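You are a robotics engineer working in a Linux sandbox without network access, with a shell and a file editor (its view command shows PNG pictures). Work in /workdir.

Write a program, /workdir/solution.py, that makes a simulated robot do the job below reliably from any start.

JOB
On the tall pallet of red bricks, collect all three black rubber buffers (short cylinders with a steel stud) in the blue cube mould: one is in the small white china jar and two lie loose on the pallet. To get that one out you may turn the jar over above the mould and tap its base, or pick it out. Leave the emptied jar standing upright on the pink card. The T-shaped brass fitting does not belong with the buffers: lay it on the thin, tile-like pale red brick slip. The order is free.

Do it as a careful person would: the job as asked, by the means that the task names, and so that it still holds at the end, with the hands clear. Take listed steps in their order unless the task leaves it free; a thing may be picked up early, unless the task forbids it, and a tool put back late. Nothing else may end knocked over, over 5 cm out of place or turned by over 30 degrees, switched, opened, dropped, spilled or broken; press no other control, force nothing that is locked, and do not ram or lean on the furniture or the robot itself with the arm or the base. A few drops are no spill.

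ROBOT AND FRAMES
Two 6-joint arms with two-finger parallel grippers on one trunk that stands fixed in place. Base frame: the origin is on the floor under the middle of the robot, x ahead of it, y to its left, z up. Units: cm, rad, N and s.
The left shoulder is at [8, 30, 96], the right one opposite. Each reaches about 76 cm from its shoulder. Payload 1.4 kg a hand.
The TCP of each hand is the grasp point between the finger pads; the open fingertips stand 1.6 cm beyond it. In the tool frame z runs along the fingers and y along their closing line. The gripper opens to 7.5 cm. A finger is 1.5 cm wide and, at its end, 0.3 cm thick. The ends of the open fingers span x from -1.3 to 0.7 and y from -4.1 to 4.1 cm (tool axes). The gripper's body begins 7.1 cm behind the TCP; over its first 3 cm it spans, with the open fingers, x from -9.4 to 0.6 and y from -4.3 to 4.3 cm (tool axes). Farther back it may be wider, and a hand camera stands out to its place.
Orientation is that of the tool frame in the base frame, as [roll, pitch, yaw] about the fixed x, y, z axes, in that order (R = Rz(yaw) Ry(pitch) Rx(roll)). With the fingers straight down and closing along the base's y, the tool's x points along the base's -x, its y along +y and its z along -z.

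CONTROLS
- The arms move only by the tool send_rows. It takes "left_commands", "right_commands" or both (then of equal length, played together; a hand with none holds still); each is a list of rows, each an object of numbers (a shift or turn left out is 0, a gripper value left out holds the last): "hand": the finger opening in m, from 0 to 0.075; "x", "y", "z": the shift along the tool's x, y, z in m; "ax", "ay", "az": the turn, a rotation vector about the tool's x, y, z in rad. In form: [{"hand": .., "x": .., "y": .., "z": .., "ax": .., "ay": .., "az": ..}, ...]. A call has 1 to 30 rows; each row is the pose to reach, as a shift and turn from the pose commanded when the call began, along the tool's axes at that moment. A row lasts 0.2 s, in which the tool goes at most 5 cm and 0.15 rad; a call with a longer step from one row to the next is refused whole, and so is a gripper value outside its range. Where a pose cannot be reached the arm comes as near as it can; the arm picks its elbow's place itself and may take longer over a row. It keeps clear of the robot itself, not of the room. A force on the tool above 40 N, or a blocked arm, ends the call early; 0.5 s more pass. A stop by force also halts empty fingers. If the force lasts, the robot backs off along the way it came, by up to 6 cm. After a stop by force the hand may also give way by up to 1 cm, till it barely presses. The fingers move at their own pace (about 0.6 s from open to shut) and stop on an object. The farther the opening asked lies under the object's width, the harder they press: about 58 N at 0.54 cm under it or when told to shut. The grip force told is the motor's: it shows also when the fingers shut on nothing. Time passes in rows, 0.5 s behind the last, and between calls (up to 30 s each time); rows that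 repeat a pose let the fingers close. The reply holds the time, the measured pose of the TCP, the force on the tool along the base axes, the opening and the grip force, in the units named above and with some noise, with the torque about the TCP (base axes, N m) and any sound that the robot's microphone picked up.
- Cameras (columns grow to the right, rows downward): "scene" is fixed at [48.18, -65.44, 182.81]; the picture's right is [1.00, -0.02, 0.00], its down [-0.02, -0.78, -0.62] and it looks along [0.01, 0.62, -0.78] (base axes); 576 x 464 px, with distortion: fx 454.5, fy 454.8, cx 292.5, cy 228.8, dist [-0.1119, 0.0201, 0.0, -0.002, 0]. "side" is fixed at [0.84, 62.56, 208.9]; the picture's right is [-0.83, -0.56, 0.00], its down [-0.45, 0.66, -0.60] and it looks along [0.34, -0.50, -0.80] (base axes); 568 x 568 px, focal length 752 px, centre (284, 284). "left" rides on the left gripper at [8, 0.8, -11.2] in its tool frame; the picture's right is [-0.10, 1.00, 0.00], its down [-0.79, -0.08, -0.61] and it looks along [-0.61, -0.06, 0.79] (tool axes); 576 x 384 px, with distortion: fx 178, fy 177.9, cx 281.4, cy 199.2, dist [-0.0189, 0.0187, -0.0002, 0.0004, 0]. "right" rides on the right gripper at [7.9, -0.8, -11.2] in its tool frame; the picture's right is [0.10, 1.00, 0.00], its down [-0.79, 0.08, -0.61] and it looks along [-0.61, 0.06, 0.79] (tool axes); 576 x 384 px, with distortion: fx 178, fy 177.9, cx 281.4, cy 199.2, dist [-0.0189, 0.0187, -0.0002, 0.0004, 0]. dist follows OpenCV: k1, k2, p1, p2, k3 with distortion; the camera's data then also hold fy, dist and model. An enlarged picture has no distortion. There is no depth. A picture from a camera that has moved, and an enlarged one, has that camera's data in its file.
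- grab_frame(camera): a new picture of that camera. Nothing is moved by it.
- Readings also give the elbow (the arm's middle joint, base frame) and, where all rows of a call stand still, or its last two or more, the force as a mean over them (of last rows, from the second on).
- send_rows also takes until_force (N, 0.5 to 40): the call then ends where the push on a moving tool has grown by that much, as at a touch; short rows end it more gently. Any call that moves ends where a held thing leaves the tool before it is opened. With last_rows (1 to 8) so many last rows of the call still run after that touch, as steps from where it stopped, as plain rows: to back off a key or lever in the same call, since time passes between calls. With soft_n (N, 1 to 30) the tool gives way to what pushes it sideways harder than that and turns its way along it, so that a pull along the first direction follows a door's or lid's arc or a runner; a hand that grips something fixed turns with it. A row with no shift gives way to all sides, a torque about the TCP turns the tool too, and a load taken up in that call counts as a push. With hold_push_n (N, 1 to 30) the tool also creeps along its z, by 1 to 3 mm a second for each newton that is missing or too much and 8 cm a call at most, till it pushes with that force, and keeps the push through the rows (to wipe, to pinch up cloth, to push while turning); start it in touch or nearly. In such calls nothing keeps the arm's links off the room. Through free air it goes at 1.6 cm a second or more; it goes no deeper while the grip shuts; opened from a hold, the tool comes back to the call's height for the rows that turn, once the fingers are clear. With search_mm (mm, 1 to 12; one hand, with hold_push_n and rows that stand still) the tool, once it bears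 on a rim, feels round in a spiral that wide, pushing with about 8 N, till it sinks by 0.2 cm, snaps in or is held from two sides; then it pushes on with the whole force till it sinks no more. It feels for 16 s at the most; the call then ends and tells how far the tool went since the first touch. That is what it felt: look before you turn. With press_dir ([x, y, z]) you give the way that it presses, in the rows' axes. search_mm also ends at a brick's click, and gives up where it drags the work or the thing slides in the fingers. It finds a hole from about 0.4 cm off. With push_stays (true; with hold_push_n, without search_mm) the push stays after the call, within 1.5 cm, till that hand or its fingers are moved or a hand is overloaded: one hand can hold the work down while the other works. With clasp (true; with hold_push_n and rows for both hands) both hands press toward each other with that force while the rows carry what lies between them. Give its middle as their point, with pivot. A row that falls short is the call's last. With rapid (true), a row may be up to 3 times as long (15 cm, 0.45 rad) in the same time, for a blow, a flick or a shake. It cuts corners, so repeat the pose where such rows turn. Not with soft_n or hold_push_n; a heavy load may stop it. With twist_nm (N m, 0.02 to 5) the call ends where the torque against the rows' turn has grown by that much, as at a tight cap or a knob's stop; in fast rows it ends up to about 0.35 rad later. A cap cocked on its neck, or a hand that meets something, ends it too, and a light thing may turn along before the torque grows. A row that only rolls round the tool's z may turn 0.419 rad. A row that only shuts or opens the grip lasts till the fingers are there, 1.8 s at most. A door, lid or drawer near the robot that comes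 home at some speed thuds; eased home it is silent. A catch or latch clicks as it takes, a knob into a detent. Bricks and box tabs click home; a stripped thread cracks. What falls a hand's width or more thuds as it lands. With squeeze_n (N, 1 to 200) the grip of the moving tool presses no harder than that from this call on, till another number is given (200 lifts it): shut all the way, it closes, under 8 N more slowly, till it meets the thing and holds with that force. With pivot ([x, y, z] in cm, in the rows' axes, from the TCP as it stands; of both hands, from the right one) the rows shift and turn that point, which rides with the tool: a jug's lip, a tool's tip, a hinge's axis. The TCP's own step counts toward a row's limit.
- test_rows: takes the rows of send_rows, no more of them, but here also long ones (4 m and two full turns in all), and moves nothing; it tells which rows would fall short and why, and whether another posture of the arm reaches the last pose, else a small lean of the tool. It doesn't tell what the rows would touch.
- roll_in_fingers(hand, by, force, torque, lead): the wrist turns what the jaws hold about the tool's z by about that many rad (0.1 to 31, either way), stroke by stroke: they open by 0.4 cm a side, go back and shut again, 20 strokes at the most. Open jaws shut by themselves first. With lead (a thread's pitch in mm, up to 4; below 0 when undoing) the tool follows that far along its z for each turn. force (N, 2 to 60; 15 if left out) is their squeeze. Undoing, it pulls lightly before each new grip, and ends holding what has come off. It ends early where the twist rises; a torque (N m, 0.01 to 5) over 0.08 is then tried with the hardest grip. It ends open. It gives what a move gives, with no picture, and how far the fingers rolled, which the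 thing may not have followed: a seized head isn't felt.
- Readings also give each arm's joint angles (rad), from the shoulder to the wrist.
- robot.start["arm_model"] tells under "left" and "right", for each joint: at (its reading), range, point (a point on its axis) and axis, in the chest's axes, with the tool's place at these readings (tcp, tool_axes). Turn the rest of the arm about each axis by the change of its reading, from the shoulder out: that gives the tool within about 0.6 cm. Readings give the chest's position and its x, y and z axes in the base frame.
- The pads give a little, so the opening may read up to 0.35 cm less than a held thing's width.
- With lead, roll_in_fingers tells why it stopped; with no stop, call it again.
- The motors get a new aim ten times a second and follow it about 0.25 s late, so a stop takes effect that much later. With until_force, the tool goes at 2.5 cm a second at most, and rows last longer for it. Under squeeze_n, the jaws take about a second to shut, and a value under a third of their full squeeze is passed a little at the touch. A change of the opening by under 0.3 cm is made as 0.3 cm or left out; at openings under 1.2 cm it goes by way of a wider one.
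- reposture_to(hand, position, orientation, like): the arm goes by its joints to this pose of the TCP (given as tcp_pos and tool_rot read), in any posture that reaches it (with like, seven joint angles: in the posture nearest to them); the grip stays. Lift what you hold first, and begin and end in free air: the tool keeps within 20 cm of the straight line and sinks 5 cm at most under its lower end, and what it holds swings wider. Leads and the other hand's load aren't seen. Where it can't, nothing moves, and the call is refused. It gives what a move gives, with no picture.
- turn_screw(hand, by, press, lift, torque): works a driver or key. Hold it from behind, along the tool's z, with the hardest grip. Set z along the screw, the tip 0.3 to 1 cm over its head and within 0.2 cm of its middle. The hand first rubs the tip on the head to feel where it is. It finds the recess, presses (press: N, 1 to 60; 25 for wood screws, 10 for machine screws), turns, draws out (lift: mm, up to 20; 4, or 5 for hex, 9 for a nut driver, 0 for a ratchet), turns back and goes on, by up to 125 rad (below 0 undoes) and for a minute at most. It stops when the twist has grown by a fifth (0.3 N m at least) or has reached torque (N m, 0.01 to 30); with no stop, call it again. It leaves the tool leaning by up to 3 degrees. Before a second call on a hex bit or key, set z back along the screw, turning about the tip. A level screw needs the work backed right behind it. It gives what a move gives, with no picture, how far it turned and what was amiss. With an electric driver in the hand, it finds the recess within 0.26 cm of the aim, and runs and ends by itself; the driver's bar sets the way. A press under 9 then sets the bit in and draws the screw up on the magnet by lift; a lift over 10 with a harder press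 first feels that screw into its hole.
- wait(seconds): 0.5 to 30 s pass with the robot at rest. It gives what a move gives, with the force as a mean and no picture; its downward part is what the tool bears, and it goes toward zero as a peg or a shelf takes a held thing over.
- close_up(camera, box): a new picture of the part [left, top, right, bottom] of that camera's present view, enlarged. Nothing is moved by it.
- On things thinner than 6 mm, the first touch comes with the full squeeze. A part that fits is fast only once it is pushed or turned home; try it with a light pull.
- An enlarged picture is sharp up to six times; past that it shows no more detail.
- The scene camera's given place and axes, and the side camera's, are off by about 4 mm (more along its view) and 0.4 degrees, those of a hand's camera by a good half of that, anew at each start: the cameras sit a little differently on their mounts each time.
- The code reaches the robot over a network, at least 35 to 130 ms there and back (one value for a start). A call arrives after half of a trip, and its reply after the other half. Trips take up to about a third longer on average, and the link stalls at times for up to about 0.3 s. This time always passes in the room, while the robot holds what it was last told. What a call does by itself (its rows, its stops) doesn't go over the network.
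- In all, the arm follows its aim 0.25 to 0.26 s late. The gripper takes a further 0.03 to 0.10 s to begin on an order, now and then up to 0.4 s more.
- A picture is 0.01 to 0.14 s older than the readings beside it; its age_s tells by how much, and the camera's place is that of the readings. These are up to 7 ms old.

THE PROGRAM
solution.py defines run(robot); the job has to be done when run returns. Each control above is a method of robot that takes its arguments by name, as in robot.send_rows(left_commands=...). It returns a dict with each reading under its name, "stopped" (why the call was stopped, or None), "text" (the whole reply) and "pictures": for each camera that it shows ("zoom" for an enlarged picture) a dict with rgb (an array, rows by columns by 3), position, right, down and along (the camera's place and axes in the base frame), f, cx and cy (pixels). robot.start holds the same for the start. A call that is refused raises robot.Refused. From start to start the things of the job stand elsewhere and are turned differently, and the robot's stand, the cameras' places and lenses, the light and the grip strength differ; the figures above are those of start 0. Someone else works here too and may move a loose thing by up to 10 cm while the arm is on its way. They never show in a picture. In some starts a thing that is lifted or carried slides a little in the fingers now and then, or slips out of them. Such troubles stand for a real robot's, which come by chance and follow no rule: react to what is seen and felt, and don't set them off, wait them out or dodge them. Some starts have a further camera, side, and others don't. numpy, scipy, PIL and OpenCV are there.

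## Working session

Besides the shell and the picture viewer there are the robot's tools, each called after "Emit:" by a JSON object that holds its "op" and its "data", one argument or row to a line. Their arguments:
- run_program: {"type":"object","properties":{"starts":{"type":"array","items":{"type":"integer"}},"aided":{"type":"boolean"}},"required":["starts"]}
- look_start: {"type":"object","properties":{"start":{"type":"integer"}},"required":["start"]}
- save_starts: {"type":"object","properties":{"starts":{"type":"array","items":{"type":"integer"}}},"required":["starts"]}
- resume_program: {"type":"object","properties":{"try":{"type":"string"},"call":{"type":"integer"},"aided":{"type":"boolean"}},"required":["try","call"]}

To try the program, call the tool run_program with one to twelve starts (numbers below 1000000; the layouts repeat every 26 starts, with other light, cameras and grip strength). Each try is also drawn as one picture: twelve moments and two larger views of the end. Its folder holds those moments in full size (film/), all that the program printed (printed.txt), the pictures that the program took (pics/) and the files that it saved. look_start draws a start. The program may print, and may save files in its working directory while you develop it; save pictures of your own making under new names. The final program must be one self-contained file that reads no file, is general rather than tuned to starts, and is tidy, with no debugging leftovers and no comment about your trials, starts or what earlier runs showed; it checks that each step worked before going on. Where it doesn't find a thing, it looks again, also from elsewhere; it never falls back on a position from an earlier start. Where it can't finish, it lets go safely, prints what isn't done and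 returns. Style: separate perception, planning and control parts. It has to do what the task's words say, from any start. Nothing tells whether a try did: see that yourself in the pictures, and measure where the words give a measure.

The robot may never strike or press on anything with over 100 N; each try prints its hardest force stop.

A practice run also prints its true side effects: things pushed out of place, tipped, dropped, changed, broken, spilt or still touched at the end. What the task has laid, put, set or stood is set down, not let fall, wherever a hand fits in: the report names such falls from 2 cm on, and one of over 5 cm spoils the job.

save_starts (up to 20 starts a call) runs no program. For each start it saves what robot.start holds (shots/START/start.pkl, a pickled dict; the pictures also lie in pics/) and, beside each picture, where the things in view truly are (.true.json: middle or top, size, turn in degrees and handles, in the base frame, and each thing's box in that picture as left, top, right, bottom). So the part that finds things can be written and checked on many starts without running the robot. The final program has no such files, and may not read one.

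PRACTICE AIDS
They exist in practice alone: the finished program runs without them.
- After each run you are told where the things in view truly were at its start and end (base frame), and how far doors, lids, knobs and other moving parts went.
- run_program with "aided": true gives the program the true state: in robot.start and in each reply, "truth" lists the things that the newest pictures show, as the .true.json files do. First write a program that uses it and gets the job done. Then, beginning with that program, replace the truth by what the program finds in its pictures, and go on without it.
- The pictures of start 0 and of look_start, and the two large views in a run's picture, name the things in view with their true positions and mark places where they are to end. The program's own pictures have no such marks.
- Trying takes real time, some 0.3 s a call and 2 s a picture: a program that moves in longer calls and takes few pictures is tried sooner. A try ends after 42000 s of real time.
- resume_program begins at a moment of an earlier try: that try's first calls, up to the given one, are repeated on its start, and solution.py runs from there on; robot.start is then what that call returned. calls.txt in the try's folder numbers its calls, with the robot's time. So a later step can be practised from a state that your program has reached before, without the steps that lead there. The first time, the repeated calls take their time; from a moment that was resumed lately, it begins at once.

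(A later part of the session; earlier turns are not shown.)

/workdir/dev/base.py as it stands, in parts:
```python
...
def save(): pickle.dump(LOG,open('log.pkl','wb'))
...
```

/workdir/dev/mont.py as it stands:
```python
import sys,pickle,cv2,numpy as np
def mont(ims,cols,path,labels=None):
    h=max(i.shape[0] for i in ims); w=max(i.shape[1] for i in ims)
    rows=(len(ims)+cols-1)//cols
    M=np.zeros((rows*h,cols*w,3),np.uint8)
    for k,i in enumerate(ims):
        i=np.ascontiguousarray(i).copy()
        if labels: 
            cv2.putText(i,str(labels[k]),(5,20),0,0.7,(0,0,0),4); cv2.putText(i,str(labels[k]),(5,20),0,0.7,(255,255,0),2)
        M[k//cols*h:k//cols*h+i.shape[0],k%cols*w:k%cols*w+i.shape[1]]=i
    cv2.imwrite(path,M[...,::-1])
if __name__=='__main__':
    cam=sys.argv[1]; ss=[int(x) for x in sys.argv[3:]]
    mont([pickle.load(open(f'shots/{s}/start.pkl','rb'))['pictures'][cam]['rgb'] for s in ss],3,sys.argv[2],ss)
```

View /workdir/v/a.png

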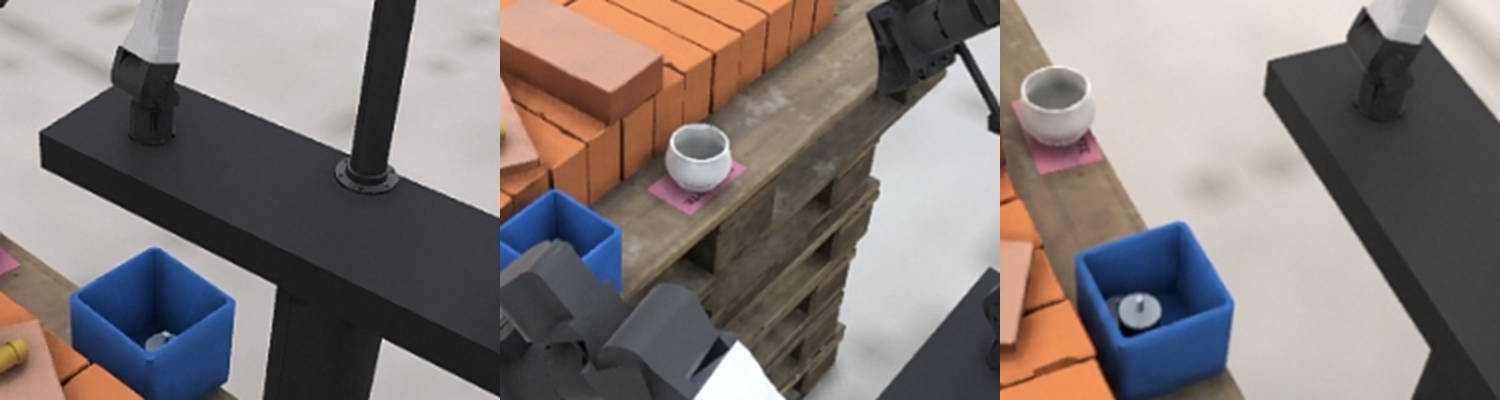

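Emit:
{"op": "run_program", "data": {
  "starts": [248,249,250,251,252,253,254,255,256,257,258,259]
}}

```text
start 248: the program ran to its end; ended at 374 s after 144 calls; force stops 0; side effects: none; picture: runs/036_start248/film.png
truly, at the start (base frame, cm): rubber buffer middle [48.1, -16.7, 97.7], turned 96.0 degrees; empty cube mould middle [46.1, -1.9, 99.9], turned 96.0 degrees; rubber buffer middle [43.4, 20.0, 96.9], turned 96.0 degrees; rubber buffer middle [51.8, 18.3, 96.9], turned 96.0 degrees; sugar bowl middle [48.1, -16.7, 97.7], turned 96.0 degrees; index card middle [49.3, -29.7, 94.6], turned 96.0 degrees; brass tee middle [44.7, 11.1, 95.5], turned 96.0 degrees; brick slip middle [67.1, -6.3, 106.6], turned 157.0 degrees; facing brick middle [68.1, -23.8, 100.1], turned -175.0 degrees; facing brick middle [68.8, -30.3, 100.0], turned -174.0 degrees; facing brick middle [67.7, -17.2, 100.1], turned -174.0 degrees; facing brick middle [69.7, -36.9, 100.1], turned -175.0 degrees; facing brick middle [66.8, -10.7, 100.1], turned -174.0 degrees; facing brick middle [68.3, -23.3, 108.5], turned -173.0 degrees; facing brick middle [65.2, 9.1, 100.0], turned -174.0 degrees; facing brick middle [70.0, -43.5, 100.1], turned -174.0 degrees
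truly, at the end (base frame, cm): rubber buffer middle [47.6, 0.3, 97.7], turned 103.0 degrees; empty cube mould middle [45.0, -2.0, 99.9], turned 95.0 degrees; rubber buffer middle [42.0, -4.0, 97.3], turned 144.0 degrees; rubber buffer middle [45.5, -1.0, 100.5], turned 76.0 degrees; sugar bowl middle [49.2, -29.8, 98.0], turned 75.0 degrees; index card middle [49.3, -29.7, 94.6], turned 96.0 degrees; brass tee middle [65.1, -6.0, 108.5], turned 109.0 degrees; brick slip middle [67.1, -6.3, 106.6], turned 157.0 degrees; facing brick middle [68.3, -23.3, 108.5], turned -173.0 degrees; facing brick middle [68.8, -30.3, 100.0], turned -174.0 degrees; facing brick middle [68.1, -23.8, 100.1], turned -175.0 degrees; facing brick middle [69.7, -36.9, 100.1], turned -175.0 degrees; facing brick middle [70.0, -43.5, 100.1], turned -174.0 degrees; facing brick middle [67.7, -17.2, 100.1], turned -174.0 degrees; facing brick middle [65.2, 9.1, 100.0], turned -174.0 degrees
Done.

start 249: the program ran to its end; ended at 354 s after 143 calls; force stops 0; side effects: none; picture: runs/036_start249/film.png
truly, at the start (base frame, cm): rubber buffer middle [50.4, -13.1, 97.7], turned 85.0 degrees; empty cube mould middle [51.3, 1.8, 99.9], turned 85.0 degrees; rubber buffer middle [52.9, 23.8, 96.9], turned 85.0 degrees; rubber buffer middle [60.8, 20.5, 96.9], turned 85.0 degrees; sugar bowl middle [50.4, -13.1, 97.7], turned 85.0 degrees; index card middle [49.2, -26.1, 94.6], turned 85.0 degrees; brass tee middle [52.4, 14.8, 95.5], turned 85.0 degrees; brick slip middle [71.1, -6.6, 106.6], turned 146.0 degrees; facing brick middle [68.1, -30.4, 100.0], turned 175.0 degrees; facing brick middle [67.8, -37.1, 100.1], turned 174.0 degrees; facing brick middle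 [68.7, -24.0, 100.1], turned 174.0 degrees; facing brick middle [66.8, -43.6, 100.1], turned 174.0 degrees; facing brick middle [69.6, -17.4, 100.1], turned 175.0 degrees; facing brick middle [66.5, -50.3, 100.1], turned 174.0 degrees; facing brick middle [69.0, -23.4, 108.5], turned 176.0 degrees
truly, at the end (base frame, cm): rubber buffer middle [54.4, 4.1, 97.7], turned 92.0 degrees; empty cube mould middle [51.3, 1.9, 99.9], turned 85.0 degrees; rubber buffer middle [53.5, -0.8, 97.7], turned 80.0 degrees; rubber buffer middle [48.9, 2.9, 97.3], turned 49.0 degrees; sugar bowl middle [49.1, -26.1, 98.0], turned 53.0 degrees; index card middle [49.2, -26.1, 94.6], turned 85.0 degrees; brass tee middle [66.6, -4.2, 108.5], turned 71.0 degrees; brick slip middle [71.1, -6.6, 106.6], turned 146.0 degrees; facing brick middle [67.8, -37.1, 100.1], turned 174.0 degrees; facing brick middle [66.8, -43.6, 100.1], turned 174.0 degrees; facing brick middle [69.0, -23.4, 108.5], turned 176.0 degrees; facing brick middle [68.1, -30.4, 100.0], turned 175.0 degrees; facing brick middle [66.5, -50.3, 100.1], turned 174.0 degrees; facing brick middle [68.7, -24.0, 100.1], turned 174.0 degrees; facing brick middle [65.8, -56.8, 100.1], turned 174.0 degrees; facing brick middle [69.6, -17.4, 100.1], turned 175.0 degrees
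Done.

start 250: the program ran to its end; ended at 475 s after 202 calls; force stops 0; side effects: none; picture: runs/036_start250/film.png
truly, at the start (base frame, cm): rubber buffer middle [45.7, -31.4, 97.7], turned 83.0 degrees; empty cube mould middle [46.9, -13.1, 99.9], turned 165.0 degrees; rubber buffer middle [46.2, -1.5, 96.9], turned -161.0 degrees; rubber buffer middle [66.5, 6.2, 96.9], turned 5.0 degrees; sugar bowl middle [45.7, -31.4, 97.7], turned 83.0 degrees; index card middle [43.0, -52.1, 94.6], turned 78.0 degrees; brass tee middle [54.7, -0.8, 95.5], turned -93.0 degrees; brick slip middle [66.6, -25.3, 106.6], turned 145.0 degrees; facing brick middle [63.0, -49.1, 100.0], turned 173.0 degrees; facing brick middle [62.6, -55.7, 100.1], turned 173.0 degrees; facing brick middle [63.7, -42.6, 100.1], turned 173.0 degrees; facing brick middle [64.1, -42.1, 108.5], turned 175.0 degrees; facing brick middle [61.5, -62.2, 100.1], turned 173.0 degrees; facing brick middle [64.8, -36.0, 100.1], turned 173.0 degrees; facing brick middle [61.0, -68.9, 100.1], turned 173.0 degrees; facing brick middle [65.3, -29.5, 100.1], turned 173.0 degrees
truly, at the end (base frame, cm): rubber buffer middle [49.9, -11.6, 97.7], turned 58.0 degrees; empty cube mould middle [46.9, -13.1, 99.9], turned 165.0 degrees; rubber buffer middle [48.8, -16.1, 97.7], turned -170.0 degrees; rubber buffer middle [44.3, -13.1, 97.8], turned 44.0 degrees; sugar bowl middle [43.3, -51.8, 98.0], turned 77.0 degrees; index card middle [43.4, -51.8, 94.6], turned 78.0 degrees; brass tee middle [66.8, -25.3, 108.5], turned -87.0 degrees; brick slip middle [66.6, -25.3, 106.6], turned 145.0 degrees; facing brick middle [64.1, -42.1, 108.5], turned 175.0 degrees; facing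 brick middle [63.7, -42.6, 100.1], turned 173.0 degrees; facing brick middle [64.8, -36.0, 100.1], turned 173.0 degrees; facing brick middle [65.3, -29.5, 100.1], turned 173.0 degrees; facing brick middle [63.0, -49.1, 100.0], turned 173.0 degrees; facing brick middle [66.4, -22.9, 100.1], turned 173.0 degrees; facing brick middle [62.6, -55.7, 100.1], turned 173.0 degrees; facing brick middle [66.8, -16.4, 100.0], turned 173.0 degrees
place: it does not come down
place: it does not come down
place: it does not come down
transfer: the jar is not in its place
pick: it is not where it was
transfer: the buffer is not in its place
Done.

start 251: the program ran to its end; ended at 360 s after 144 calls; force stops 0; side effects: none; picture: runs/036_start251/film.png
truly, at the start (base frame, cm): rubber buffer middle [48.6, -19.9, 97.7], turned 96.0 degrees; empty cube mould middle [46.5, -5.0, 99.9], turned 96.0 degrees; rubber buffer middle [41.8, 14.6, 96.9], turned 21.0 degrees; rubber buffer middle [60.7, 19.4, 96.9], turned -13.0 degrees; sugar bowl middle [48.6, -19.9, 97.7], turned 96.0 degrees; index card middle [47.9, -40.1, 94.6], turned 94.0 degrees; brass tee middle [47.8, 4.4, 95.5], turned 178.0 degrees; brick slip middle [67.6, -9.3, 106.6], turned 158.0 degrees; facing brick middle [65.6, 6.1, 100.0], turned -174.0 degrees; facing brick middle [68.6, -26.9, 100.1], turned -174.0 degrees; facing brick middle [68.2, -20.2, 100.1], turned -174.0 degrees; facing brick middle [69.3, -33.3, 100.0], turned -174.0 degrees; facing brick middle [67.3, -13.7, 100.1], turned -174.0 degrees; facing brick middle [65.9, -0.6, 100.0], turned -174.0 degrees; facing brick middle [70.3, -39.9, 100.1], turned -174.0 degrees; facing brick middle [68.8, -26.3,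 108.5], turned -172.0 degrees
truly, at the end (base frame, cm): rubber buffer middle [49.3, -3.5, 97.7], turned 81.0 degrees; empty cube mould middle [47.2, -5.6, 99.9], turned 99.0 degrees; rubber buffer middle [50.5, -8.1, 98.9], turned 13.0 degrees; rubber buffer middle [46.3, -7.0, 97.7], turned -25.0 degrees; sugar bowl middle [48.0, -40.5, 98.0], turned 55.0 degrees; index card middle [47.9, -40.1, 94.6], turned 94.0 degrees; brass tee middle [66.7, -10.0, 108.5], turned -162.0 degrees; brick slip middle [67.6, -9.3, 106.6], turned 158.0 degrees; facing brick middle [68.8, -26.3, 108.5], turned -172.0 degrees; facing brick middle [68.6, -26.9, 100.1], turned -174.0 degrees; facing brick middle [69.3, -33.3, 100.0], turned -174.0 degrees; facing brick middle [68.2, -20.2, 100.1], turned -174.0 degrees; facing brick middle [70.3, -39.9, 100.1], turned -174.0 degrees; facing brick middle [67.3, -13.7, 100.1], turned -174.0 degrees; facing brick middle [70.6, -46.5, 100.1], turned -174.0 degrees
Done.

start 252: the program ran to its end; ended at 361 s after 144 calls; force stops 0; side effects: none; picture: runs/036_start252/film.png
truly, at the start (base frame, cm): rubber buffer middle [46.8, -19.5, 97.7], turned 96.0 degrees; empty cube mould middle [44.9, 0.2, 99.9], turned 6.0 degrees; rubber buffer middle [38.9, 18.5, 96.9], turned -115.0 degrees; rubber buffer middle [59.9, 20.8, 96.9], turned 84.0 degrees; sugar bowl middle [46.8, -19.5, 97.7], turned 96.0 degrees; index card middle [50.5, -35.1, 94.6], turned -85.0 degrees; brass tee middle [41.7, 9.5, 95.5], turned -80.0 degrees; brick slip middle [65.8, -9.0, 106.6], turned 158.0 degrees; facing brick middle [63.8, 6.4, 100.0], turned -174.0 degrees; facing brick middle [66.8, -26.5, 100.1], turned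 -174.0 degrees; facing brick middle [67.5, -33.0, 100.0], turned -174.0 degrees; facing brick middle [66.4, -19.9, 100.1], turned -174.0 degrees; facing brick middle [65.5, -13.3, 100.1], turned -174.0 degrees; facing brick middle [64.1, -0.2, 100.0], turned -174.0 degrees; facing brick middle [68.5, -39.6, 100.1], turned -174.0 degrees; facing brick middle [67.1, -25.9, 108.5], turned -172.0 degrees
truly, at the end (base frame, cm): rubber buffer middle [47.2, 2.9, 97.7], turned -177.0 degrees; empty cube mould middle [44.9, 0.2, 99.9], turned 6.0 degrees; rubber buffer middle [47.5, -1.9, 97.7], turned -165.0 degrees; rubber buffer middle [43.2, -0.7, 97.7], turned 16.0 degrees; sugar bowl middle [50.4, -35.3, 98.0], turned 80.0 degrees; index card middle [50.5, -35.1, 94.6], turned -85.0 degrees; brass tee middle [64.4, -8.1, 108.5], turned 5.0 degrees; brick slip middle [65.8, -9.0, 106.6], turned 158.0 degrees; facing brick middle [67.1, -25.9, 108.5], turned -172.0 degrees; facing brick middle [66.8, -26.5, 100.1], turned -174.0 degrees; facing brick middle [67.5, -33.0, 100.0], turned -174.0 degrees; facing brick middle [68.5, -39.6, 100.1], turned -174.0 degrees; facing brick middle [66.4, -19.9, 100.1], turned -174.0 degrees; facing brick middle [68.9, -46.1, 100.1], turned -174.0 degrees; facing brick middle [65.5, -13.3, 100.1], turned -174.0 degrees
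Done.

start 253: the program ran to its end; ended at 410 s after 155 calls; force stops 0; side effects: none; picture: runs/036_start253/film.png
truly, at the start (base frame, cm): rubber buffer middle [53.3, -11.8, 97.7], turned 94.0 degrees; empty cube mould middle [51.7, 3.1, 99.9], turned 94.0 degrees; rubber buffer middle [49.6, 25.0, 96.9], turned 94.0 degrees; rubber buffer middle [57.9, 23.2, 96.9], turned 94.0 degrees; sugar bowl middle [53.3, -11.8, 97.7], turned 94.0 degrees; index card middle [54.3, -24.7, 94.6], turned 94.0 degrees; brass tee middle [50.6, 16.1, 95.5], turned 94.0 degrees; brick slip middle [72.6, -1.8, 106.6], turned 156.0 degrees; facing brick middle [73.7, -25.8, 100.0], turned -176.0 degrees
truly, at the end (base frame, cm): rubber buffer middle [54.4, 6.0, 97.7], turned 97.0 degrees; empty cube mould middle [51.8, 3.0, 99.9], turned 94.0 degrees; rubber buffer middle [55.0, 0.3, 97.7], turned 81.0 degrees; rubber buffer middle [51.4, 2.3, 97.7], turned 99.0 degrees; sugar bowl middle [54.2, -24.7, 98.0], turned 73.0 degrees; index card middle [54.3, -24.7, 94.6], turned 94.0 degrees; brass tee middle [67.7, 0.1, 108.5], turned 80.0 degrees; brick slip middle [72.6, -1.8, 106.6], turned 156.0 degrees
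pick: the fingers did not get to it
transfer: the jar is not in its place
Done.

start 254: the program ran to its end; ended at 431 s after 159 calls; force stops 0; side effects: none; picture: runs/036_start254/film.png
truly, at the start (base frame, cm): rubber buffer middle [42.4, -10.1, 97.7], turned 91.0 degrees; empty cube mould middle [41.6, 4.9, 99.9], turned 91.0 degrees; rubber buffer middle [38.3, 25.2, 96.9], turned -131.0 degrees; rubber buffer middle [47.1, 22.8, 96.9], turned 180.0 degrees; sugar bowl middle [42.4, -10.1, 97.7], turned 91.0 degrees; index card middle [41.2, -26.4, 94.6], turned 80.0 degrees; brass tee middle [42.9, 14.8, 95.5], turned 41.0 degrees; brick slip middle [62.2, -1.2, 106.6], turned 153.0 degrees; facing brick middle [61.5, 14.4, 100.0], turned -179.0 degrees; facing brick middle [61.3, 7.7, 100.0], turned -179.0 degrees; facing brick middle [62.6, -45.1, 100.1], turned -179.0 degrees; facing brick middle [62.2, -38.4, 100.1], turned -179.0 degrees; facing brick middle [62.7, -51.6, 100.1], turned -179.0 degrees; facing brick middle [62.4, -31.9, 100.1], turned -179.0 degrees; facing brick middle [62.9, -58.3, 100.1], turned -179.0 degrees; facing brick middle [61.8, 1.2, 100.1], turned -179.0 degrees
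truly, at the end (base frame, cm): rubber buffer middle [44.1, 6.1, 97.7], turned 69.0 degrees; empty cube mould middle [41.6, 4.9, 99.9], turned 91.0 degrees; rubber buffer middle [41.5, 2.7, 97.7], turned 148.0 degrees; rubber buffer middle [39.6, 7.9, 97.3], turned -126.0 degrees; sugar bowl middle [41.1, -26.4, 98.0], turned 59.0 degrees; index card middle [41.2, -26.4, 94.6], turned 80.0 degrees; brass tee middle [59.8, 0.1, 108.5], turned 62.0 degrees; brick slip middle [62.2, -1.2, 106.6], turned 153.0 degrees; facing brick middle [62.4, -31.9, 100.1], turned -179.0 degrees; facing brick middle [62.2, -38.4, 100.1], turned -179.0 degrees; facing brick middle [62.1, -18.2, 108.5], turned -177.0 degrees; facing brick middle [62.0, -25.2, 100.0], turned -179.0 degrees; facing brick middle [62.6, -45.1, 100.1], turned -179.0 degrees; facing brick middle [61.8, -18.7, 100.1], turned -179.0 degrees; facing brick middle [62.7, -51.6, 100.1], turned -179.0 degrees; facing brick middle [61.5, 14.4, 100.0], turned -179.0 degrees
pick: it slipped out of the fingers
transfer: the tee is not in its place
Done.

start 255: the program ran to its end; ended at 596 s after 254 calls; force stops 0; side effects: hire card was pushed out of place; picture: runs/036_start255/film.png
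truly, at the start (base frame, cm): rubber buffer middle [47.3, -6.9, 97.7], turned 90.0 degrees; empty cube mould middle [46.3, 12.9, 99.9], turned -1.0 degrees; rubber buffer middle [50.5, 29.8, 96.9], turned 24.0 degrees; rubber buffer middle [66.2, 31.0, 96.9], turned -170.0 degrees; sugar bowl middle [47.3, -6.9, 97.7], turned 90.0 degrees; index card middle [46.3, -31.8, 94.6], turned -7.0 degrees; brass tee middle [43.3, 23.8, 95.5], turned 172.0 degrees; brick slip middle [67.3, 1.5, 106.6], turned 151.0 degrees; facing brick middle [66.4, -22.6, 100.0], turned 179.0 degrees; facing brick middle [66.7, -29.2, 100.1], turned 179.0 degrees; facing brick middle [66.4, -16.0, 100.1], turned 179.0 degrees; facing brick middle [66.3, -35.8, 100.1], turned 179.0 degrees; facing brick middle [67.0, 17.0, 100.0], turned 180.0 degrees; facing brick middle [66.7, -9.4, 100.1], turned 180.0 degrees; facing brick middle [66.5, -42.4, 100.1], turned 179.0 degrees; facing brick middle [66.6, 10.4, 100.0], turned 180.0 degrees
truly, at the end (base frame, cm): rubber buffer middle [48.8, 12.0, 97.7], turned 137.0 degrees; empty cube mould middle [46.3, 12.9, 99.9], turned -1.0 degrees; rubber buffer middle [43.7, 9.9, 97.6], turned 12.0 degrees; rubber buffer middle [44.3, 14.8, 97.7], turned -165.0 degrees; sugar bowl middle [47.5, -6.0, 98.0], turned 68.0 degrees; index card middle [48.0, -6.6, 94.6], turned 7.0 degrees; brass tee middle [67.7, 1.4, 108.5], turned -91.0 degrees; brick slip middle [67.3, 1.5, 106.6], turned 151.0 degrees; facing brick middle [66.3, -35.8, 100.1], turned 179.0 degrees; facing brick middle [66.7, -29.2, 100.1], turned 179.0 degrees; facing brick middle [66.5, -42.4, 100.1], turned 179.0 degrees; facing brick middle [66.4, -22.6, 100.0], turned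 179.0 degrees; facing brick middle [66.7, -15.5, 108.5], turned -179.0 degrees; facing brick middle [66.3, -49.0, 100.1], turned 179.0 degrees; facing brick middle [66.4, -16.0, 100.1], turned 179.0 degrees; facing brick middle [67.0, 17.0, 100.0], turned 180.0 degrees
pick: it slipped out of the fingers
transfer: the buffer is not in its place
place: it does not come down
place: it does not come down
place: it does not come down
transfer: the jar is not in its place
place: it does not come down
place: it does not come down
place: it does not come down
transfer: the jar is not in its place
Done.

start 256: the program ran to its end; ended at 344 s after 144 calls; force stops 0; side effects: none; picture: runs/036_start256/film.png
truly, at the start (base frame, cm): rubber buffer middle [51.5, -4.5, 97.7], turned 86.0 degrees; empty cube mould middle [52.1, 10.5, 99.9], turned 86.0 degrees; rubber buffer middle [49.9, 35.7, 96.9], turned -167.0 degrees; rubber buffer middle [59.1, 34.5, 96.9], turned -91.0 degrees; sugar bowl middle [51.5, -4.5, 97.7], turned 86.0 degrees; index card middle [48.5, -18.4, 94.6], turned -88.0 degrees; brass tee middle [56.4, 22.0, 95.5], turned 129.0 degrees; brick slip middle [72.0, 2.4, 106.6], turned 148.0 degrees; facing brick middle [68.5, -34.7, 100.1], turned 176.0 degrees; facing brick middle [69.3, -28.2, 100.1], turned 175.0 degrees; facing brick middle [68.2, -41.3, 100.1], turned 175.0 degrees; facing brick middle [69.5, -21.5, 100.0], turned 176.0 degrees; facing brick middle [67.6, -47.9, 100.1], turned 176.0 degrees; facing brick middle [69.9, -15.0, 100.1], turned 175.0 degrees
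truly, at the end (base frame, cm): rubber buffer middle [54.7, 7.7, 97.7], turned 121.0 degrees; empty cube mould middle [52.1, 10.5, 99.9], turned 86.0 degrees; rubber buffer middle [54.9, 12.8, 97.7], turned 163.0 degrees; rubber buffer middle [50.8, 10.7, 97.7], turned -94.0 degrees; sugar bowl middle [48.5, -18.2, 98.0], turned 61.0 degrees; index card middle [48.5, -18.4, 94.6], turned -88.0 degrees; brass tee middle [69.6, 2.1, 108.5], turned -169.0 degrees; brick slip middle [72.0, 2.4, 106.6], turned 148.0 degrees; facing brick middle [68.5, -34.7, 100.1], turned 176.0 degrees; facing brick middle [68.2, -41.3, 100.1], turned 175.0 degrees; facing brick middle [69.3, -28.2, 100.1], turned 175.0 degrees; facing brick middle [67.6, -47.9, 100.1], turned 176.0 degrees; facing brick middle [69.5, -21.5, 100.0], turned 176.0 degrees; facing brick middle [67.3, -54.5, 100.1], turned 176.0 degrees; facing brick middle [70.3, -14.5, 108.5], turned 177.0 degrees
Done.

start 257: the program ran to its end; ended at 335 s after 136 calls; force stops 0; side effects: none; picture: runs/036_start257/film.png
truly, at the start (base frame, cm): rubber buffer middle [52.1, -14.5, 97.7], turned 89.0 degrees; empty cube mould middle [51.9, 0.5, 99.9], turned 89.0 degrees; rubber buffer middle [55.3, 25.0, 96.9], turned -111.0 degrees; rubber buffer middle [69.3, 24.6, 96.9], turned 138.0 degrees; sugar bowl middle [52.1, -14.5, 97.7], turned 89.0 degrees; index card middle [50.7, -30.3, 94.6], turned 131.0 degrees; brass tee middle [48.4, 16.4, 95.5], turned -163.0 degrees; brick slip middle [72.3, -6.4, 106.6], turned 151.0 degrees; facing brick middle [71.0, -30.5, 100.0], turned 179.0 degrees; facing brick middle [71.1, -24.0, 100.1], turned 179.0 degrees; facing brick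 middle [71.2, -37.1, 100.1], turned 179.0 degrees; facing brick middle [70.7, -43.7, 100.1], turned 179.0 degrees; facing brick middle [71.5, -17.3, 100.1], turned 179.0 degrees
truly, at the end (base frame, cm): rubber buffer middle [54.4, 3.1, 97.7], turned 85.0 degrees; empty cube mould middle [51.9, 0.5, 99.9], turned 89.0 degrees; rubber buffer middle [54.4, -2.0, 97.7], turned -147.0 degrees; rubber buffer middle [49.7, -1.9, 97.7], turned 125.0 degrees; sugar bowl middle [50.7, -30.3, 98.0], turned 65.0 degrees; index card middle [50.7, -30.3, 94.6], turned 131.0 degrees; brass tee middle [68.5, -5.4, 108.5], turned -157.0 degrees; brick slip middle [72.3, -6.4, 106.6], turned 151.0 degrees; facing brick middle [71.4, -23.4, 108.5], turned -179.0 degrees; facing brick middle [71.0, -30.5, 100.0], turned 179.0 degrees; facing brick middle [71.2, -37.1, 100.1], turned 179.0 degrees; facing brick middle [70.7, -43.7, 100.1], turned 179.0 degrees; facing brick middle [71.1, -24.0, 100.1], turned 179.0 degrees
Done.

start 258: the program ran to its end; ended at 347 s after 138 calls; force stops 0; side effects: none; picture: runs/036_start258/film.png
truly, at the start (base frame, cm): rubber buffer middle [66.3, -9.6, 97.7], turned 130.0 degrees; empty cube mould middle [56.2, 1.5, 99.9], turned 130.0 degrees; rubber buffer middle [41.6, 18.0, 96.9], turned 130.0 degrees; rubber buffer middle [49.4, 21.3, 96.9], turned 130.0 degrees; sugar bowl middle [66.3, -9.6, 97.7], turned 130.0 degrees; index card middle [74.7, -19.5, 94.6], turned 130.0 degrees; brass tee middle [47.7, 11.3, 95.5], turned 130.0 degrees; brick slip middle [76.1, 9.8, 106.6], turned -168.0 degrees; facing brick middle [65.7, 21.4, 100.0], turned -140.0 degrees; facing brick middle [69.7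, 16.1, 100.0], turned -140.0 degrees
truly, at the end (base frame, cm): rubber buffer middle [59.8, 0.8, 97.7], turned 143.0 degrees; empty cube mould middle [56.2, 1.5, 99.9], turned 130.0 degrees; rubber buffer middle [55.6, -1.9, 98.1], turned 109.0 degrees; rubber buffer middle [55.4, 4.3, 97.7], turned 57.0 degrees; sugar bowl middle [74.2, -19.4, 98.0], turned 125.0 degrees; index card middle [74.7, -19.5, 94.6], turned 130.0 degrees; brass tee middle [70.7, 7.6, 108.5], turned 108.0 degrees; brick slip middle [76.1, 9.8, 106.6], turned -168.0 degrees; facing brick middle [65.7, 21.4, 100.0], turned -140.0 degrees; facing brick middle [69.7, 16.1, 100.0], turned -140.0 degrees
Done.

start 259: the program ran to its end; ended at 354 s after 144 calls; force stops 0; side effects: none; picture: runs/036_start259/film.png
truly, at the start (base frame, cm): rubber buffer middle [51.2, -1.4, 97.7], turned 87.0 degrees; empty cube mould middle [51.4, 12.3, 99.9], turned 91.0 degrees; rubber buffer middle [54.0, 37.8, 96.9], turned 170.0 degrees; rubber buffer middle [69.6, 36.0, 96.9], turned 179.0 degrees; sugar bowl middle [51.2, -1.4, 97.7], turned 87.0 degrees; index card middle [50.6, -23.7, 94.6], turned -83.0 degrees; brass tee middle [52.3, 26.9, 95.5], turned -117.0 degrees; brick slip middle [71.6, 5.8, 106.6], turned 148.0 degrees; facing brick middle [68.6, -31.3, 100.1], turned 176.0 degrees; facing brick middle [68.5, -38.0, 100.1], turned 176.0 degrees; facing brick middle [69.3, -24.8, 100.1], turned 176.0 degrees; facing brick middle [68.0, -44.5, 100.1], turned 176.0 degrees; facing brick middle [69.4, -18.1, 100.0], turned 176.0 degrees; facing brick middle [72.1, 21.4, 100.0], turned 177.0 degrees; facing brick middle [67.7, -51.1, 100.1], turned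 177.0 degrees; facing brick middle [69.8, -11.6, 100.1], turned 176.0 degrees
truly, at the end (base frame, cm): rubber buffer middle [54.2, 10.2, 97.7], turned 112.0 degrees; empty cube mould middle [51.4, 12.3, 99.9], turned 90.0 degrees; rubber buffer middle [53.9, 15.0, 97.7], turned 165.0 degrees; rubber buffer middle [49.3, 12.3, 97.7], turned 174.0 degrees; sugar bowl middle [50.5, -23.7, 98.0], turned 52.0 degrees; index card middle [50.6, -23.7, 94.6], turned -83.0 degrees; brass tee middle [68.5, 7.6, 108.5], turned -101.0 degrees; brick slip middle [71.6, 5.8, 106.6], turned 148.0 degrees; facing brick middle [68.6, -31.3, 100.1], turned 176.0 degrees; facing brick middle [68.5, -38.0, 100.1], turned 176.0 degrees; facing brick middle [68.0, -44.5, 100.1], turned 176.0 degrees; facing brick middle [69.3, -24.8, 100.1], turned 176.0 degrees; facing brick middle [67.7, -51.1, 100.1], turned 177.0 degrees; facing brick middle [69.4, -18.1, 100.0], turned 176.0 degrees; facing brick middle [70.1, -11.1, 108.5], turned 178.0 degrees
Done.
```

```bash
cd /workdir && cmp solution.py dev/final_034.py; ls runs/036_start255/pics | grep png | tr '\n' ' '; cat dev/lib.py | head -80
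```

```text
000_left.png 000_right.png 000_scene.png 000_side.png 001_scene.png 003_left.png 004_zoom.png 007_right.png 008_zoom.png 010_scene.png 012_left.png 016_right.png 020_left.png 021_zoom.png 024_left.png 025_zoom.png 027_left.png 028_zoom.png 036_scene.png 039_left.png 043_right.png 046_side.png 049_left.png 050_zoom.png 053_left.png 054_zoom.png 056_left.png 057_zoom.png 063_left.png 064_zoom.png 066_left.png 067_zoom.png 072_left.png 073_zoom.png 077_right.png 078_zoom.png 081_right.png 082_zoom.png 084_right.png 085_zoom.png 091_right.png 092_zoom.png 094_right.png 095_zoom.png 102_right.png 103_zoom.png 105_right.png 106_zoom.png 112_right.png 113_zoom.png 116_right.png 117_zoom.png 124_right.png 126_right.png 131_right.png 132_zoom.png 135_right.png 136_zoom.png 138_right.png 139_zoom.png 141_right.png 142_zoom.png 148_right.png 149_zoom.png 151_right.png 152_zoom.png 154_right.png 155_zoom.png 161_right.png 162_zoom.png 165_right.png 166_zoom.png 172_right.png 173_zoom.png 175_right.png 176_zoom.png 183_right.png 185_right.png 189_right.png 190_zoom.png 192_scene.png 194_left.png 197_right.png 201_left.png 202_zoom.png 204_left.png 205_zoom.png 207_left.png 208_zoom.png 213_left.png 214_zoom.png 216_left.png 217_zoom.png 221_left.png 222_zoom.png 225_left.png 226_zoom.png 228_left.png 229_zoom.png 231_left.png 232_zoom.png 237_left.png 238_zoom.png 241_left.png 242_zoom.png 244_left.png 245_zoom.png 249_left.png 250_zoom.png 253_left.png 254_zoom.png 256_left.png 257_zoom.png 259_left.png 260_zoom.png 265_left.png 266_zoom.png 269_left.png 270_zoom.png 274_left.png 275_zoom.png 277_scene.png 279_left.png 282_right.png import sys,glob,pickle,json,time; sys.path.insert(0,'/workdir/dev')
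for _f in sorted(glob.glob('/workdir/src/*.py')): exec(compile(open(_f).read(),_f,'exec'))
from mont import mont
np.set_printoptions(precision=2,suppress=True,linewidth=200)
KIND={'rubber buffer':BUFFER,'empty cube mould':MOULD,'cube mould':MOULD,'sugar bowl':JAR,'index card':CARD,'brass tee':TEE,'brick slip':SLIP}
def true_things(tr):
    out=[]
    for t in tr:
        sh=KIND.get(t['name'])
        if t['name']=='facing brick' and t['centre'][2]>106: sh=THICK_BRICK
        if sh is None: continue
        T=flat_pose(t['centre'][0],t['centre'][1],t['foot_top_z'][0],t['yaw']*DEG)
        if sh is TEE: T=T@pose([0,-0.65,0])
        out.append(Thing(sh,T))
    return out
def draw(sight,view,things,S=1.0,col=(255,0,0),im=None):
    if im is None:
        im=view.rgb.copy(); m=np.isfinite(view.screen); im[m]=im[m]*0.7+np.array([0,60,0])
        im=cv2.resize(im,None,fx=S,fy=S)
    cam=sight.camera(view)
    for t in things:
        for pts,n,cue in outline_samples(cam,t):
            px,d=view.project(apply(t.pose,pts),cam)
            for p in px:
                if abs(p).max()<1e4: cv2.circle(im,(int((p[0]+.5)*S),int((p[1]+.5)*S)),1,col,-1)
    return im
def tool_of(r,side): return pose(r[side+'_tcp_pos'],Rotation.from_euler('xyz',r[side+'_tool_rot']).as_matrix())
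def load_sights(path,start):
    L=pickle.load(open(path,'rb')); st=pickle.load(open(f'/workdir/shots/{start}/start.pkl','rb'))
    out=[]
    for l in L[1:]:
        side=l[1]; g=white_balance(st['pictures'][side]['rgb'])
        pic=list(l[2]['pictures'].values())[0]
        if len(l)==4:
            T=tool_of(l[3],side); masks=[apply(T,b) for b in hand_blocks(l[3][side+'_gripper_width'])]
            s=Sight([View(pic,g,masks)],T); s.tag=l[0]; s.side=side; s.truth=l[2]['truth']; s.q=np.array(l[3][side+'_joint angles']); out.append(s)
        else: s.views.append(View(pic,g,masks))
    return out
def start_truth(n):
    th={}
    for f in glob.glob(f'/workdir/shots/{n}/pics/000_*.true.json'):
        for t in json.load(open(f))['things']: th[(t['name'],tuple(t['centre']))]=t
    return list(th.values())
def start_of(n): return pickle.load(open(f'/workdir/shots/{n}/start.pkl','rb'))
def load_log(d): return [l for f in sorted(glob.glob(d+'/log*.pkl')) for l in pickle.load(open(f,'rb'))]
def replay(d):
    """hand sights of a run: Sight with .side .truth .opening .n"""
    L=load_log(d); st=L[0][2]; last=st; out=[]
    G={s:white_balance(p['rgb']) for s,p in st['pictures'].items()}
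    for i,(n,k,r) in enumerate(L):
        if 'left_tcp_pos' in r: last=r
        if n=='grab_frame' and k['camera'] in ('left','right'):
            side=k['camera']; T=tool_of(last,side); w=last[side+'_gripper_width']; masks=[apply(T,b) for b in hand_blocks(w)]
            s=Sight([View(r['pictures'][side],G[side],masks)],T); s.side=side; s.truth=r.get('truth'); s.opening=w; s.n=i; out.append(s)
        elif n=='close_up' and k['camera'] in ('left','right'):
            s.views.append(View(r['pictures']['zoom'],G[side],masks))
    return out
SHAPES={s.name+('' if s.usual is None else str(TOPPLED[s.usual].index(s)+1)):s for s in globals().copy().values() if isinstance(s,Shape)}
def states(d):
    """n -> (world, sight, spread, focus, camera name, truth) before each observe"""
    L=load_log('/workdir/runs/'+d); st=L[0][2]; out={}; pics=[]; truth=None; last=st
    G={s:white_balance(p['rgb']) for s,p in st['pictures'].items()}
    for n,k,r in L:
        if 'left_tcp_pos' in r: last=r
        if n=='grab_frame': cam=k['camera']; pics=[r['pictures'][cam]]; truth=r.get('truth')
        elif n=='close_up': pics.append(r['pictures']['zoom'])
        elif n=='state':
            def make(r=r,pics=pics,cam=cam,truth=truth,last=last):
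                W=World(); focus=None
                for name,T,sp,f in r['things']:
                    W.things.append(Thing(SHAPES[name],T,spread=sp))
                    if f: focus=W.things[-1]
                if r['stack'] is not None: W.stack=Thing(STACK,r['stack'])
                views=[View(p,G[cam]) for p in pics]
                for v,s in zip(views,r['screens']):
                    s=cv2.imdecode(s,0).astype(np.float32); s[s>=250]=np.inf; v.screen=s
                s=Sight(views,r['mount'],r['error']); s.cam=cam; s.truth=truth; s.last=last
                return W,s,r['spread'],focus
            out[r['n']]=make
    return out
```

View /workdir/runs/036_start255/film.png

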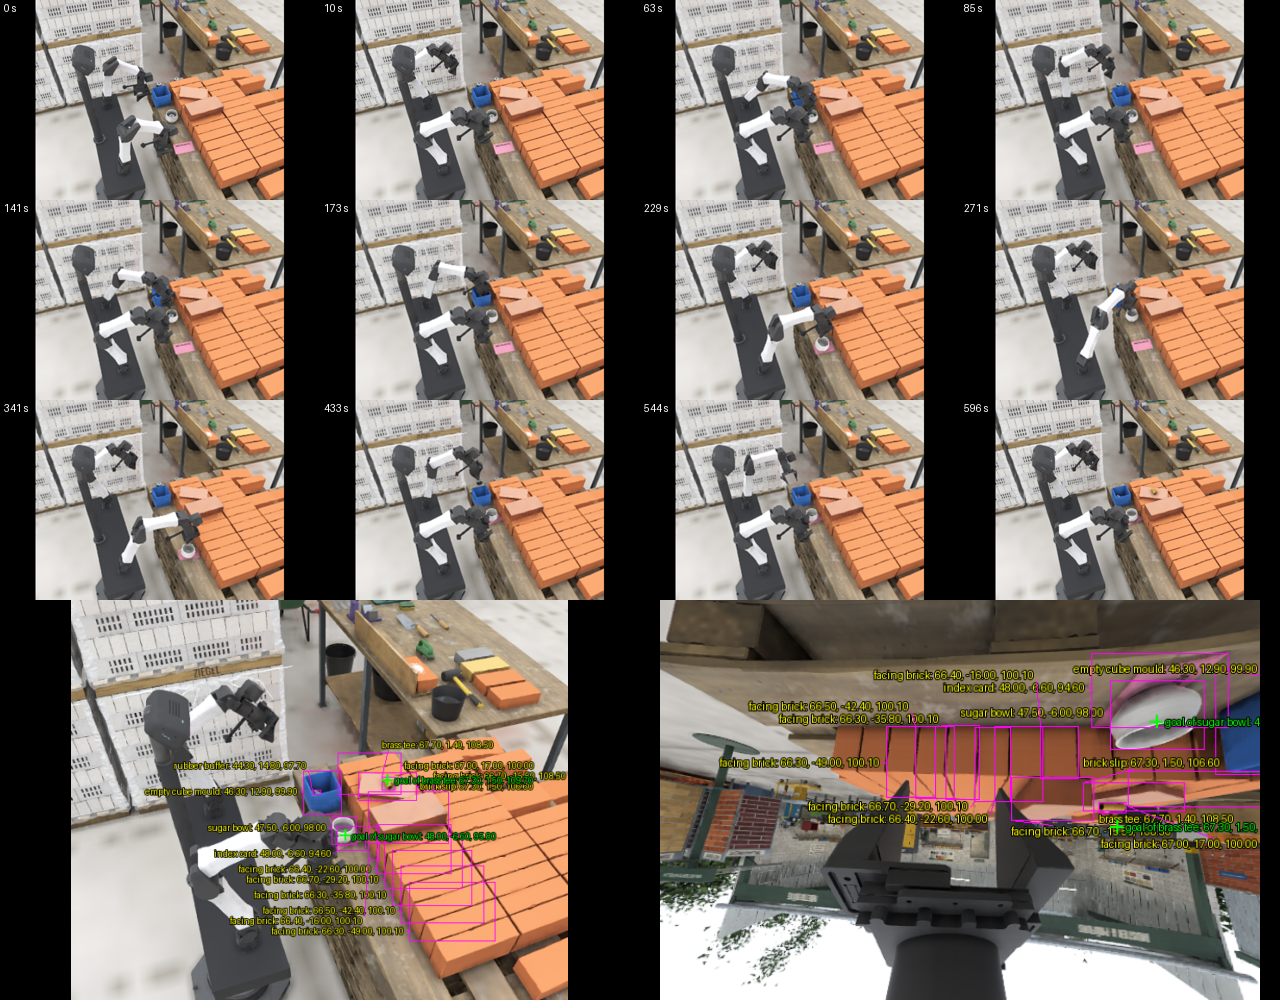

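```bash
cd /workdir && python - <<'EOF'
from PIL import Image
import json
ns=['084','091','094','105','116','126','141','151','154','175','183','185']
W=Image.new('RGB',(440*4,330*3))
for i,n in enumerate(ns):
    j=json.load(open(f'runs/036_start255/pics/{n}_right.json'))
    print(n,{k:j[k] for k in ('position','along') if k in j})
    W.paste(Image.open(f'runs/036_start255/pics/{n}_right.png').convert('RGB').crop((160,60,400,240)).resize((440,330),Image.LANCZOS),(440*(i%4),330*(i//4)))
W.save('v/a.png')
EOF
cat dev/debug.py; cat mk.sh; sed -n 68,112p runs/036_start255/calls.txt | tr '\n' ';'
```

```text
084 {'position': [35.65, -11.23, 108.32], 'along': [0.6752, 0.4978, -0.5443]}
091 {'position': [33.9, -29.05, 111.01], 'along': [0.8261, 0.0494, -0.5614]}
094 {'position': [34.21, -29.21, 110.56], 'along': [0.8346, 0.0592, -0.5476]}
105 {'position': [34.0, -29.48, 110.61], 'along': [0.8278, 0.0671, -0.5571]}
116 {'position': [34.03, -29.61, 110.65], 'along': [0.8233, 0.0655, -0.5638]}
126 {'position': [35.98, -11.49, 110.0], 'along': [0.6705, 0.5476, -0.5006]}
141 {'position': [36.63, -10.53, 108.05], 'along': [0.6755, 0.5157, -0.527]}
151 {'position': [35.25, -31.84, 111.17], 'along': [0.841, -0.021, -0.5408]}
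154 {'position': [35.53, -31.88, 110.38], 'along': [0.8455, -0.0455, -0.5322]}
175 {'position': [35.8, -33.15, 110.52], 'along': [0.8371, -0.0362, -0.5458]}
183 {'position': [36.86, -11.64, 110.68], 'along': [0.6559, 0.5311, -0.5364]}
185 {'position': [36.49, -10.47, 109.74], 'along': [0.6834, 0.5613, -0.4669]}


# ---- development only ----
import pickle, time
np.set_printoptions(precision=2, suppress=True, linewidth=200)
_N = [0]; _LOG = []; _OUT = open('trace.txt', 'w'); _ROBOT = [None]
def _name(s): return s.name + ('' if s.usual is None else str(TOPPLED[s.usual].index(s) + 1))
def say(*a):
    print(*a, file=_OUT, flush=True)
def trace(tag, job, arm, sight, focus):
    _N[0] += 1
    ims = []
    for view in sight.views:
        im = view.rgb.copy(); m = np.isfinite(view.screen); im[m] = im[m] * 0.75 + np.array([0, 50, 0])
        cam = sight.camera(view)
        for t in job.world.things:
            for pts, n, cue in outline_samples(cam, t):
                for p in view.project(apply(t.pose, pts), cam)[0]:
                    if abs(p).max() < 1e4: cv2.circle(im, (int(p[0] + .5), int(p[1] + .5)), 1, (255, 0, 0) if t.support > .66 else (255, 255, 0), -1)
        if job.world.stack and view is sight.views[0]:
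            P = apply(job.world.stack.pose, np.r_[np.linspace([22, 0, 11.2], [0, 0, 11.2], 12), np.linspace([0, 0, 11.2], [0, -45, 11.2], 24), np.linspace([0, 0, 11.2], [0, 0, 0], 6)])
            px, d = view.project(P, cam)
            for p in px[d > 1]:
                if abs(p).max() < 1e4: cv2.circle(im, (int(p[0]), int(p[1])), 2, (0, 255, 255), -1)
        if arm:
            for p in view.project(apply(arm.reading, finger_points(arm.opening)[np.r_[:15, 70:85]]))[0]: cv2.circle(im, (int(p[0] + .5), int(p[1] + .5)), 1, (0, 255, 0), -1)
            im = im[::-1, ::-1]
        ims.append(cv2.resize(im, None, fx=384 / im.shape[0], fy=384 / im.shape[0], interpolation=cv2.INTER_AREA))
    cv2.imwrite('t%03d_%s.jpg' % (_N[0], tag), np.hstack(ims)[..., ::-1])
    say('#%d' % _N[0], tag, arm and arm.side[0], arm and 'tcp %s err %s' % (arm.tool[:3, 3].round(1), (arm.error / [1, 1, 1, DEG, DEG, DEG]).round(1)),
        ' '.join('%s%s:%.1f/%.2f' % ('*' if t is focus else '', _name(t.shape)[:3] + _name(t.shape)[len(t.shape.name):], t.seen, t.support) for t in job.world.things if t.seen > 0), focus.place if focus else '')
_send = Arm.send
def _send2(self, aims, opening=None, **o):
    ok = _send(self, aims, opening, **o)
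    r = _ROBOT[0].last
    extra = [l for l in r['text'].split('\n') if not l.startswith(('clock', 'left_', 'right_', 'chest', 'left joints', 'right joints', 'truth'))]
    say('   send %d t=%.1f rows %d' % (_ROBOT[0].n, r['clock'], len(aims)), self.side[0], 'aim-read', difference(aims[-1], self.reading) / [1, 1, 1, DEG, DEG, DEG], 'F', r[self.side + '_force'], 'w', self.opening, r[self.side + '_finger_force'], '' if ok else 'NOT ARRIVED', r['stopped'] or '', ' | '.join(extra)[:300])
    return ok
Arm.send = _send2
_follow = Arm.follow
def _follow2(self, tools, *a, **k):
    ok = _follow(self, tools, *a, **k)
    say('      miss', difference(self.tool, tools[-1]) / [1, 1, 1, DEG, DEG, DEG])
    return ok
Arm.follow = _follow2
class _Spy:
    def __init__(s, robot): s.robot = robot; s.n = 0; s.start = robot.start; s.Refused = robot.Refused
    def __getattr__(s, name):
        def call(**k):
            r = getattr(s.robot, name)(**k); s.n += 1; s.last = r
            _LOG.append((name, k, r))
            return r
        return call
_run = run
def run(robot):
    _ROBOT[0] = _Spy(robot); _LOG.append(('start', {}, robot.start))
    try: _run(_ROBOT[0])
    finally:
        for i in range(0, len(_LOG), 70): pickle.dump(_LOG[i:i + 70], open('log%02d.pkl' % (i // 70), 'wb'))
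_observe = World.observe
def _observe2(self, sight, spread, focus=None):
    _LOG.append(('state', {}, dict(n=_N[0] + 1, things=[(_name(t.shape), t.pose, t.spread, t is focus) for t in self.things], stack=self.stack and self.stack.pose,
                 error=sight.error, spread=spread, mount=sight.mount, screens=[cv2.imencode('.png', np.minimum(v.screen, 250).astype(np.uint8))[1] for v in sight.views])))
    return _observe(self, sight, spread, focus)
World.observe = _observe2
#!/bin/bash
cd /workdir; cat src/*.py dev/debug.py > solution.py; python -m pyflakes solution.py 2>/dev/null | head
68 217.8 s send_rows;69 217.9 s grab_frame;70 218.1 s close_up;71 219.0 s send_rows;72 220.9 s send_rows;73 223.1 s send_rows;74 229.1 s send_rows;75 229.2 s grab_frame;76 229.4 s close_up;77 232.2 s send_rows;78 232.4 s grab_frame;79 232.5 s close_up;80 234.1 s send_rows;81 235.5 s send_rows;82 236.7 s send_rows;83 237.7 s send_rows;84 241.5 s send_rows;85 241.6 s grab_frame;86 241.7 s close_up;87 244.6 s send_rows;88 244.8 s grab_frame;89 244.9 s close_up;90 246.5 s send_rows;91 247.7 s send_rows;92 248.9 s send_rows;93 250.1 s send_rows;94 253.9 s send_rows;95 254.0 s grab_frame;96 254.1 s close_up;97 256.9 s send_rows;98 257.0 s grab_frame;99 257.1 s close_up;100 258.7 s send_rows;101 259.9 s send_rows;102 261.1 s send_rows;103 262.1 s send_rows;104 265.5 s send_rows;105 266.5 s send_rows;106 266.6 s grab_frame;107 268.2 s send_rows;108 268.3 s grab_frame;109 270.0 s send_rows;110 271.2 s send_rows;111 274.0 s send_rows;112 274.1 s grab_frame;
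```

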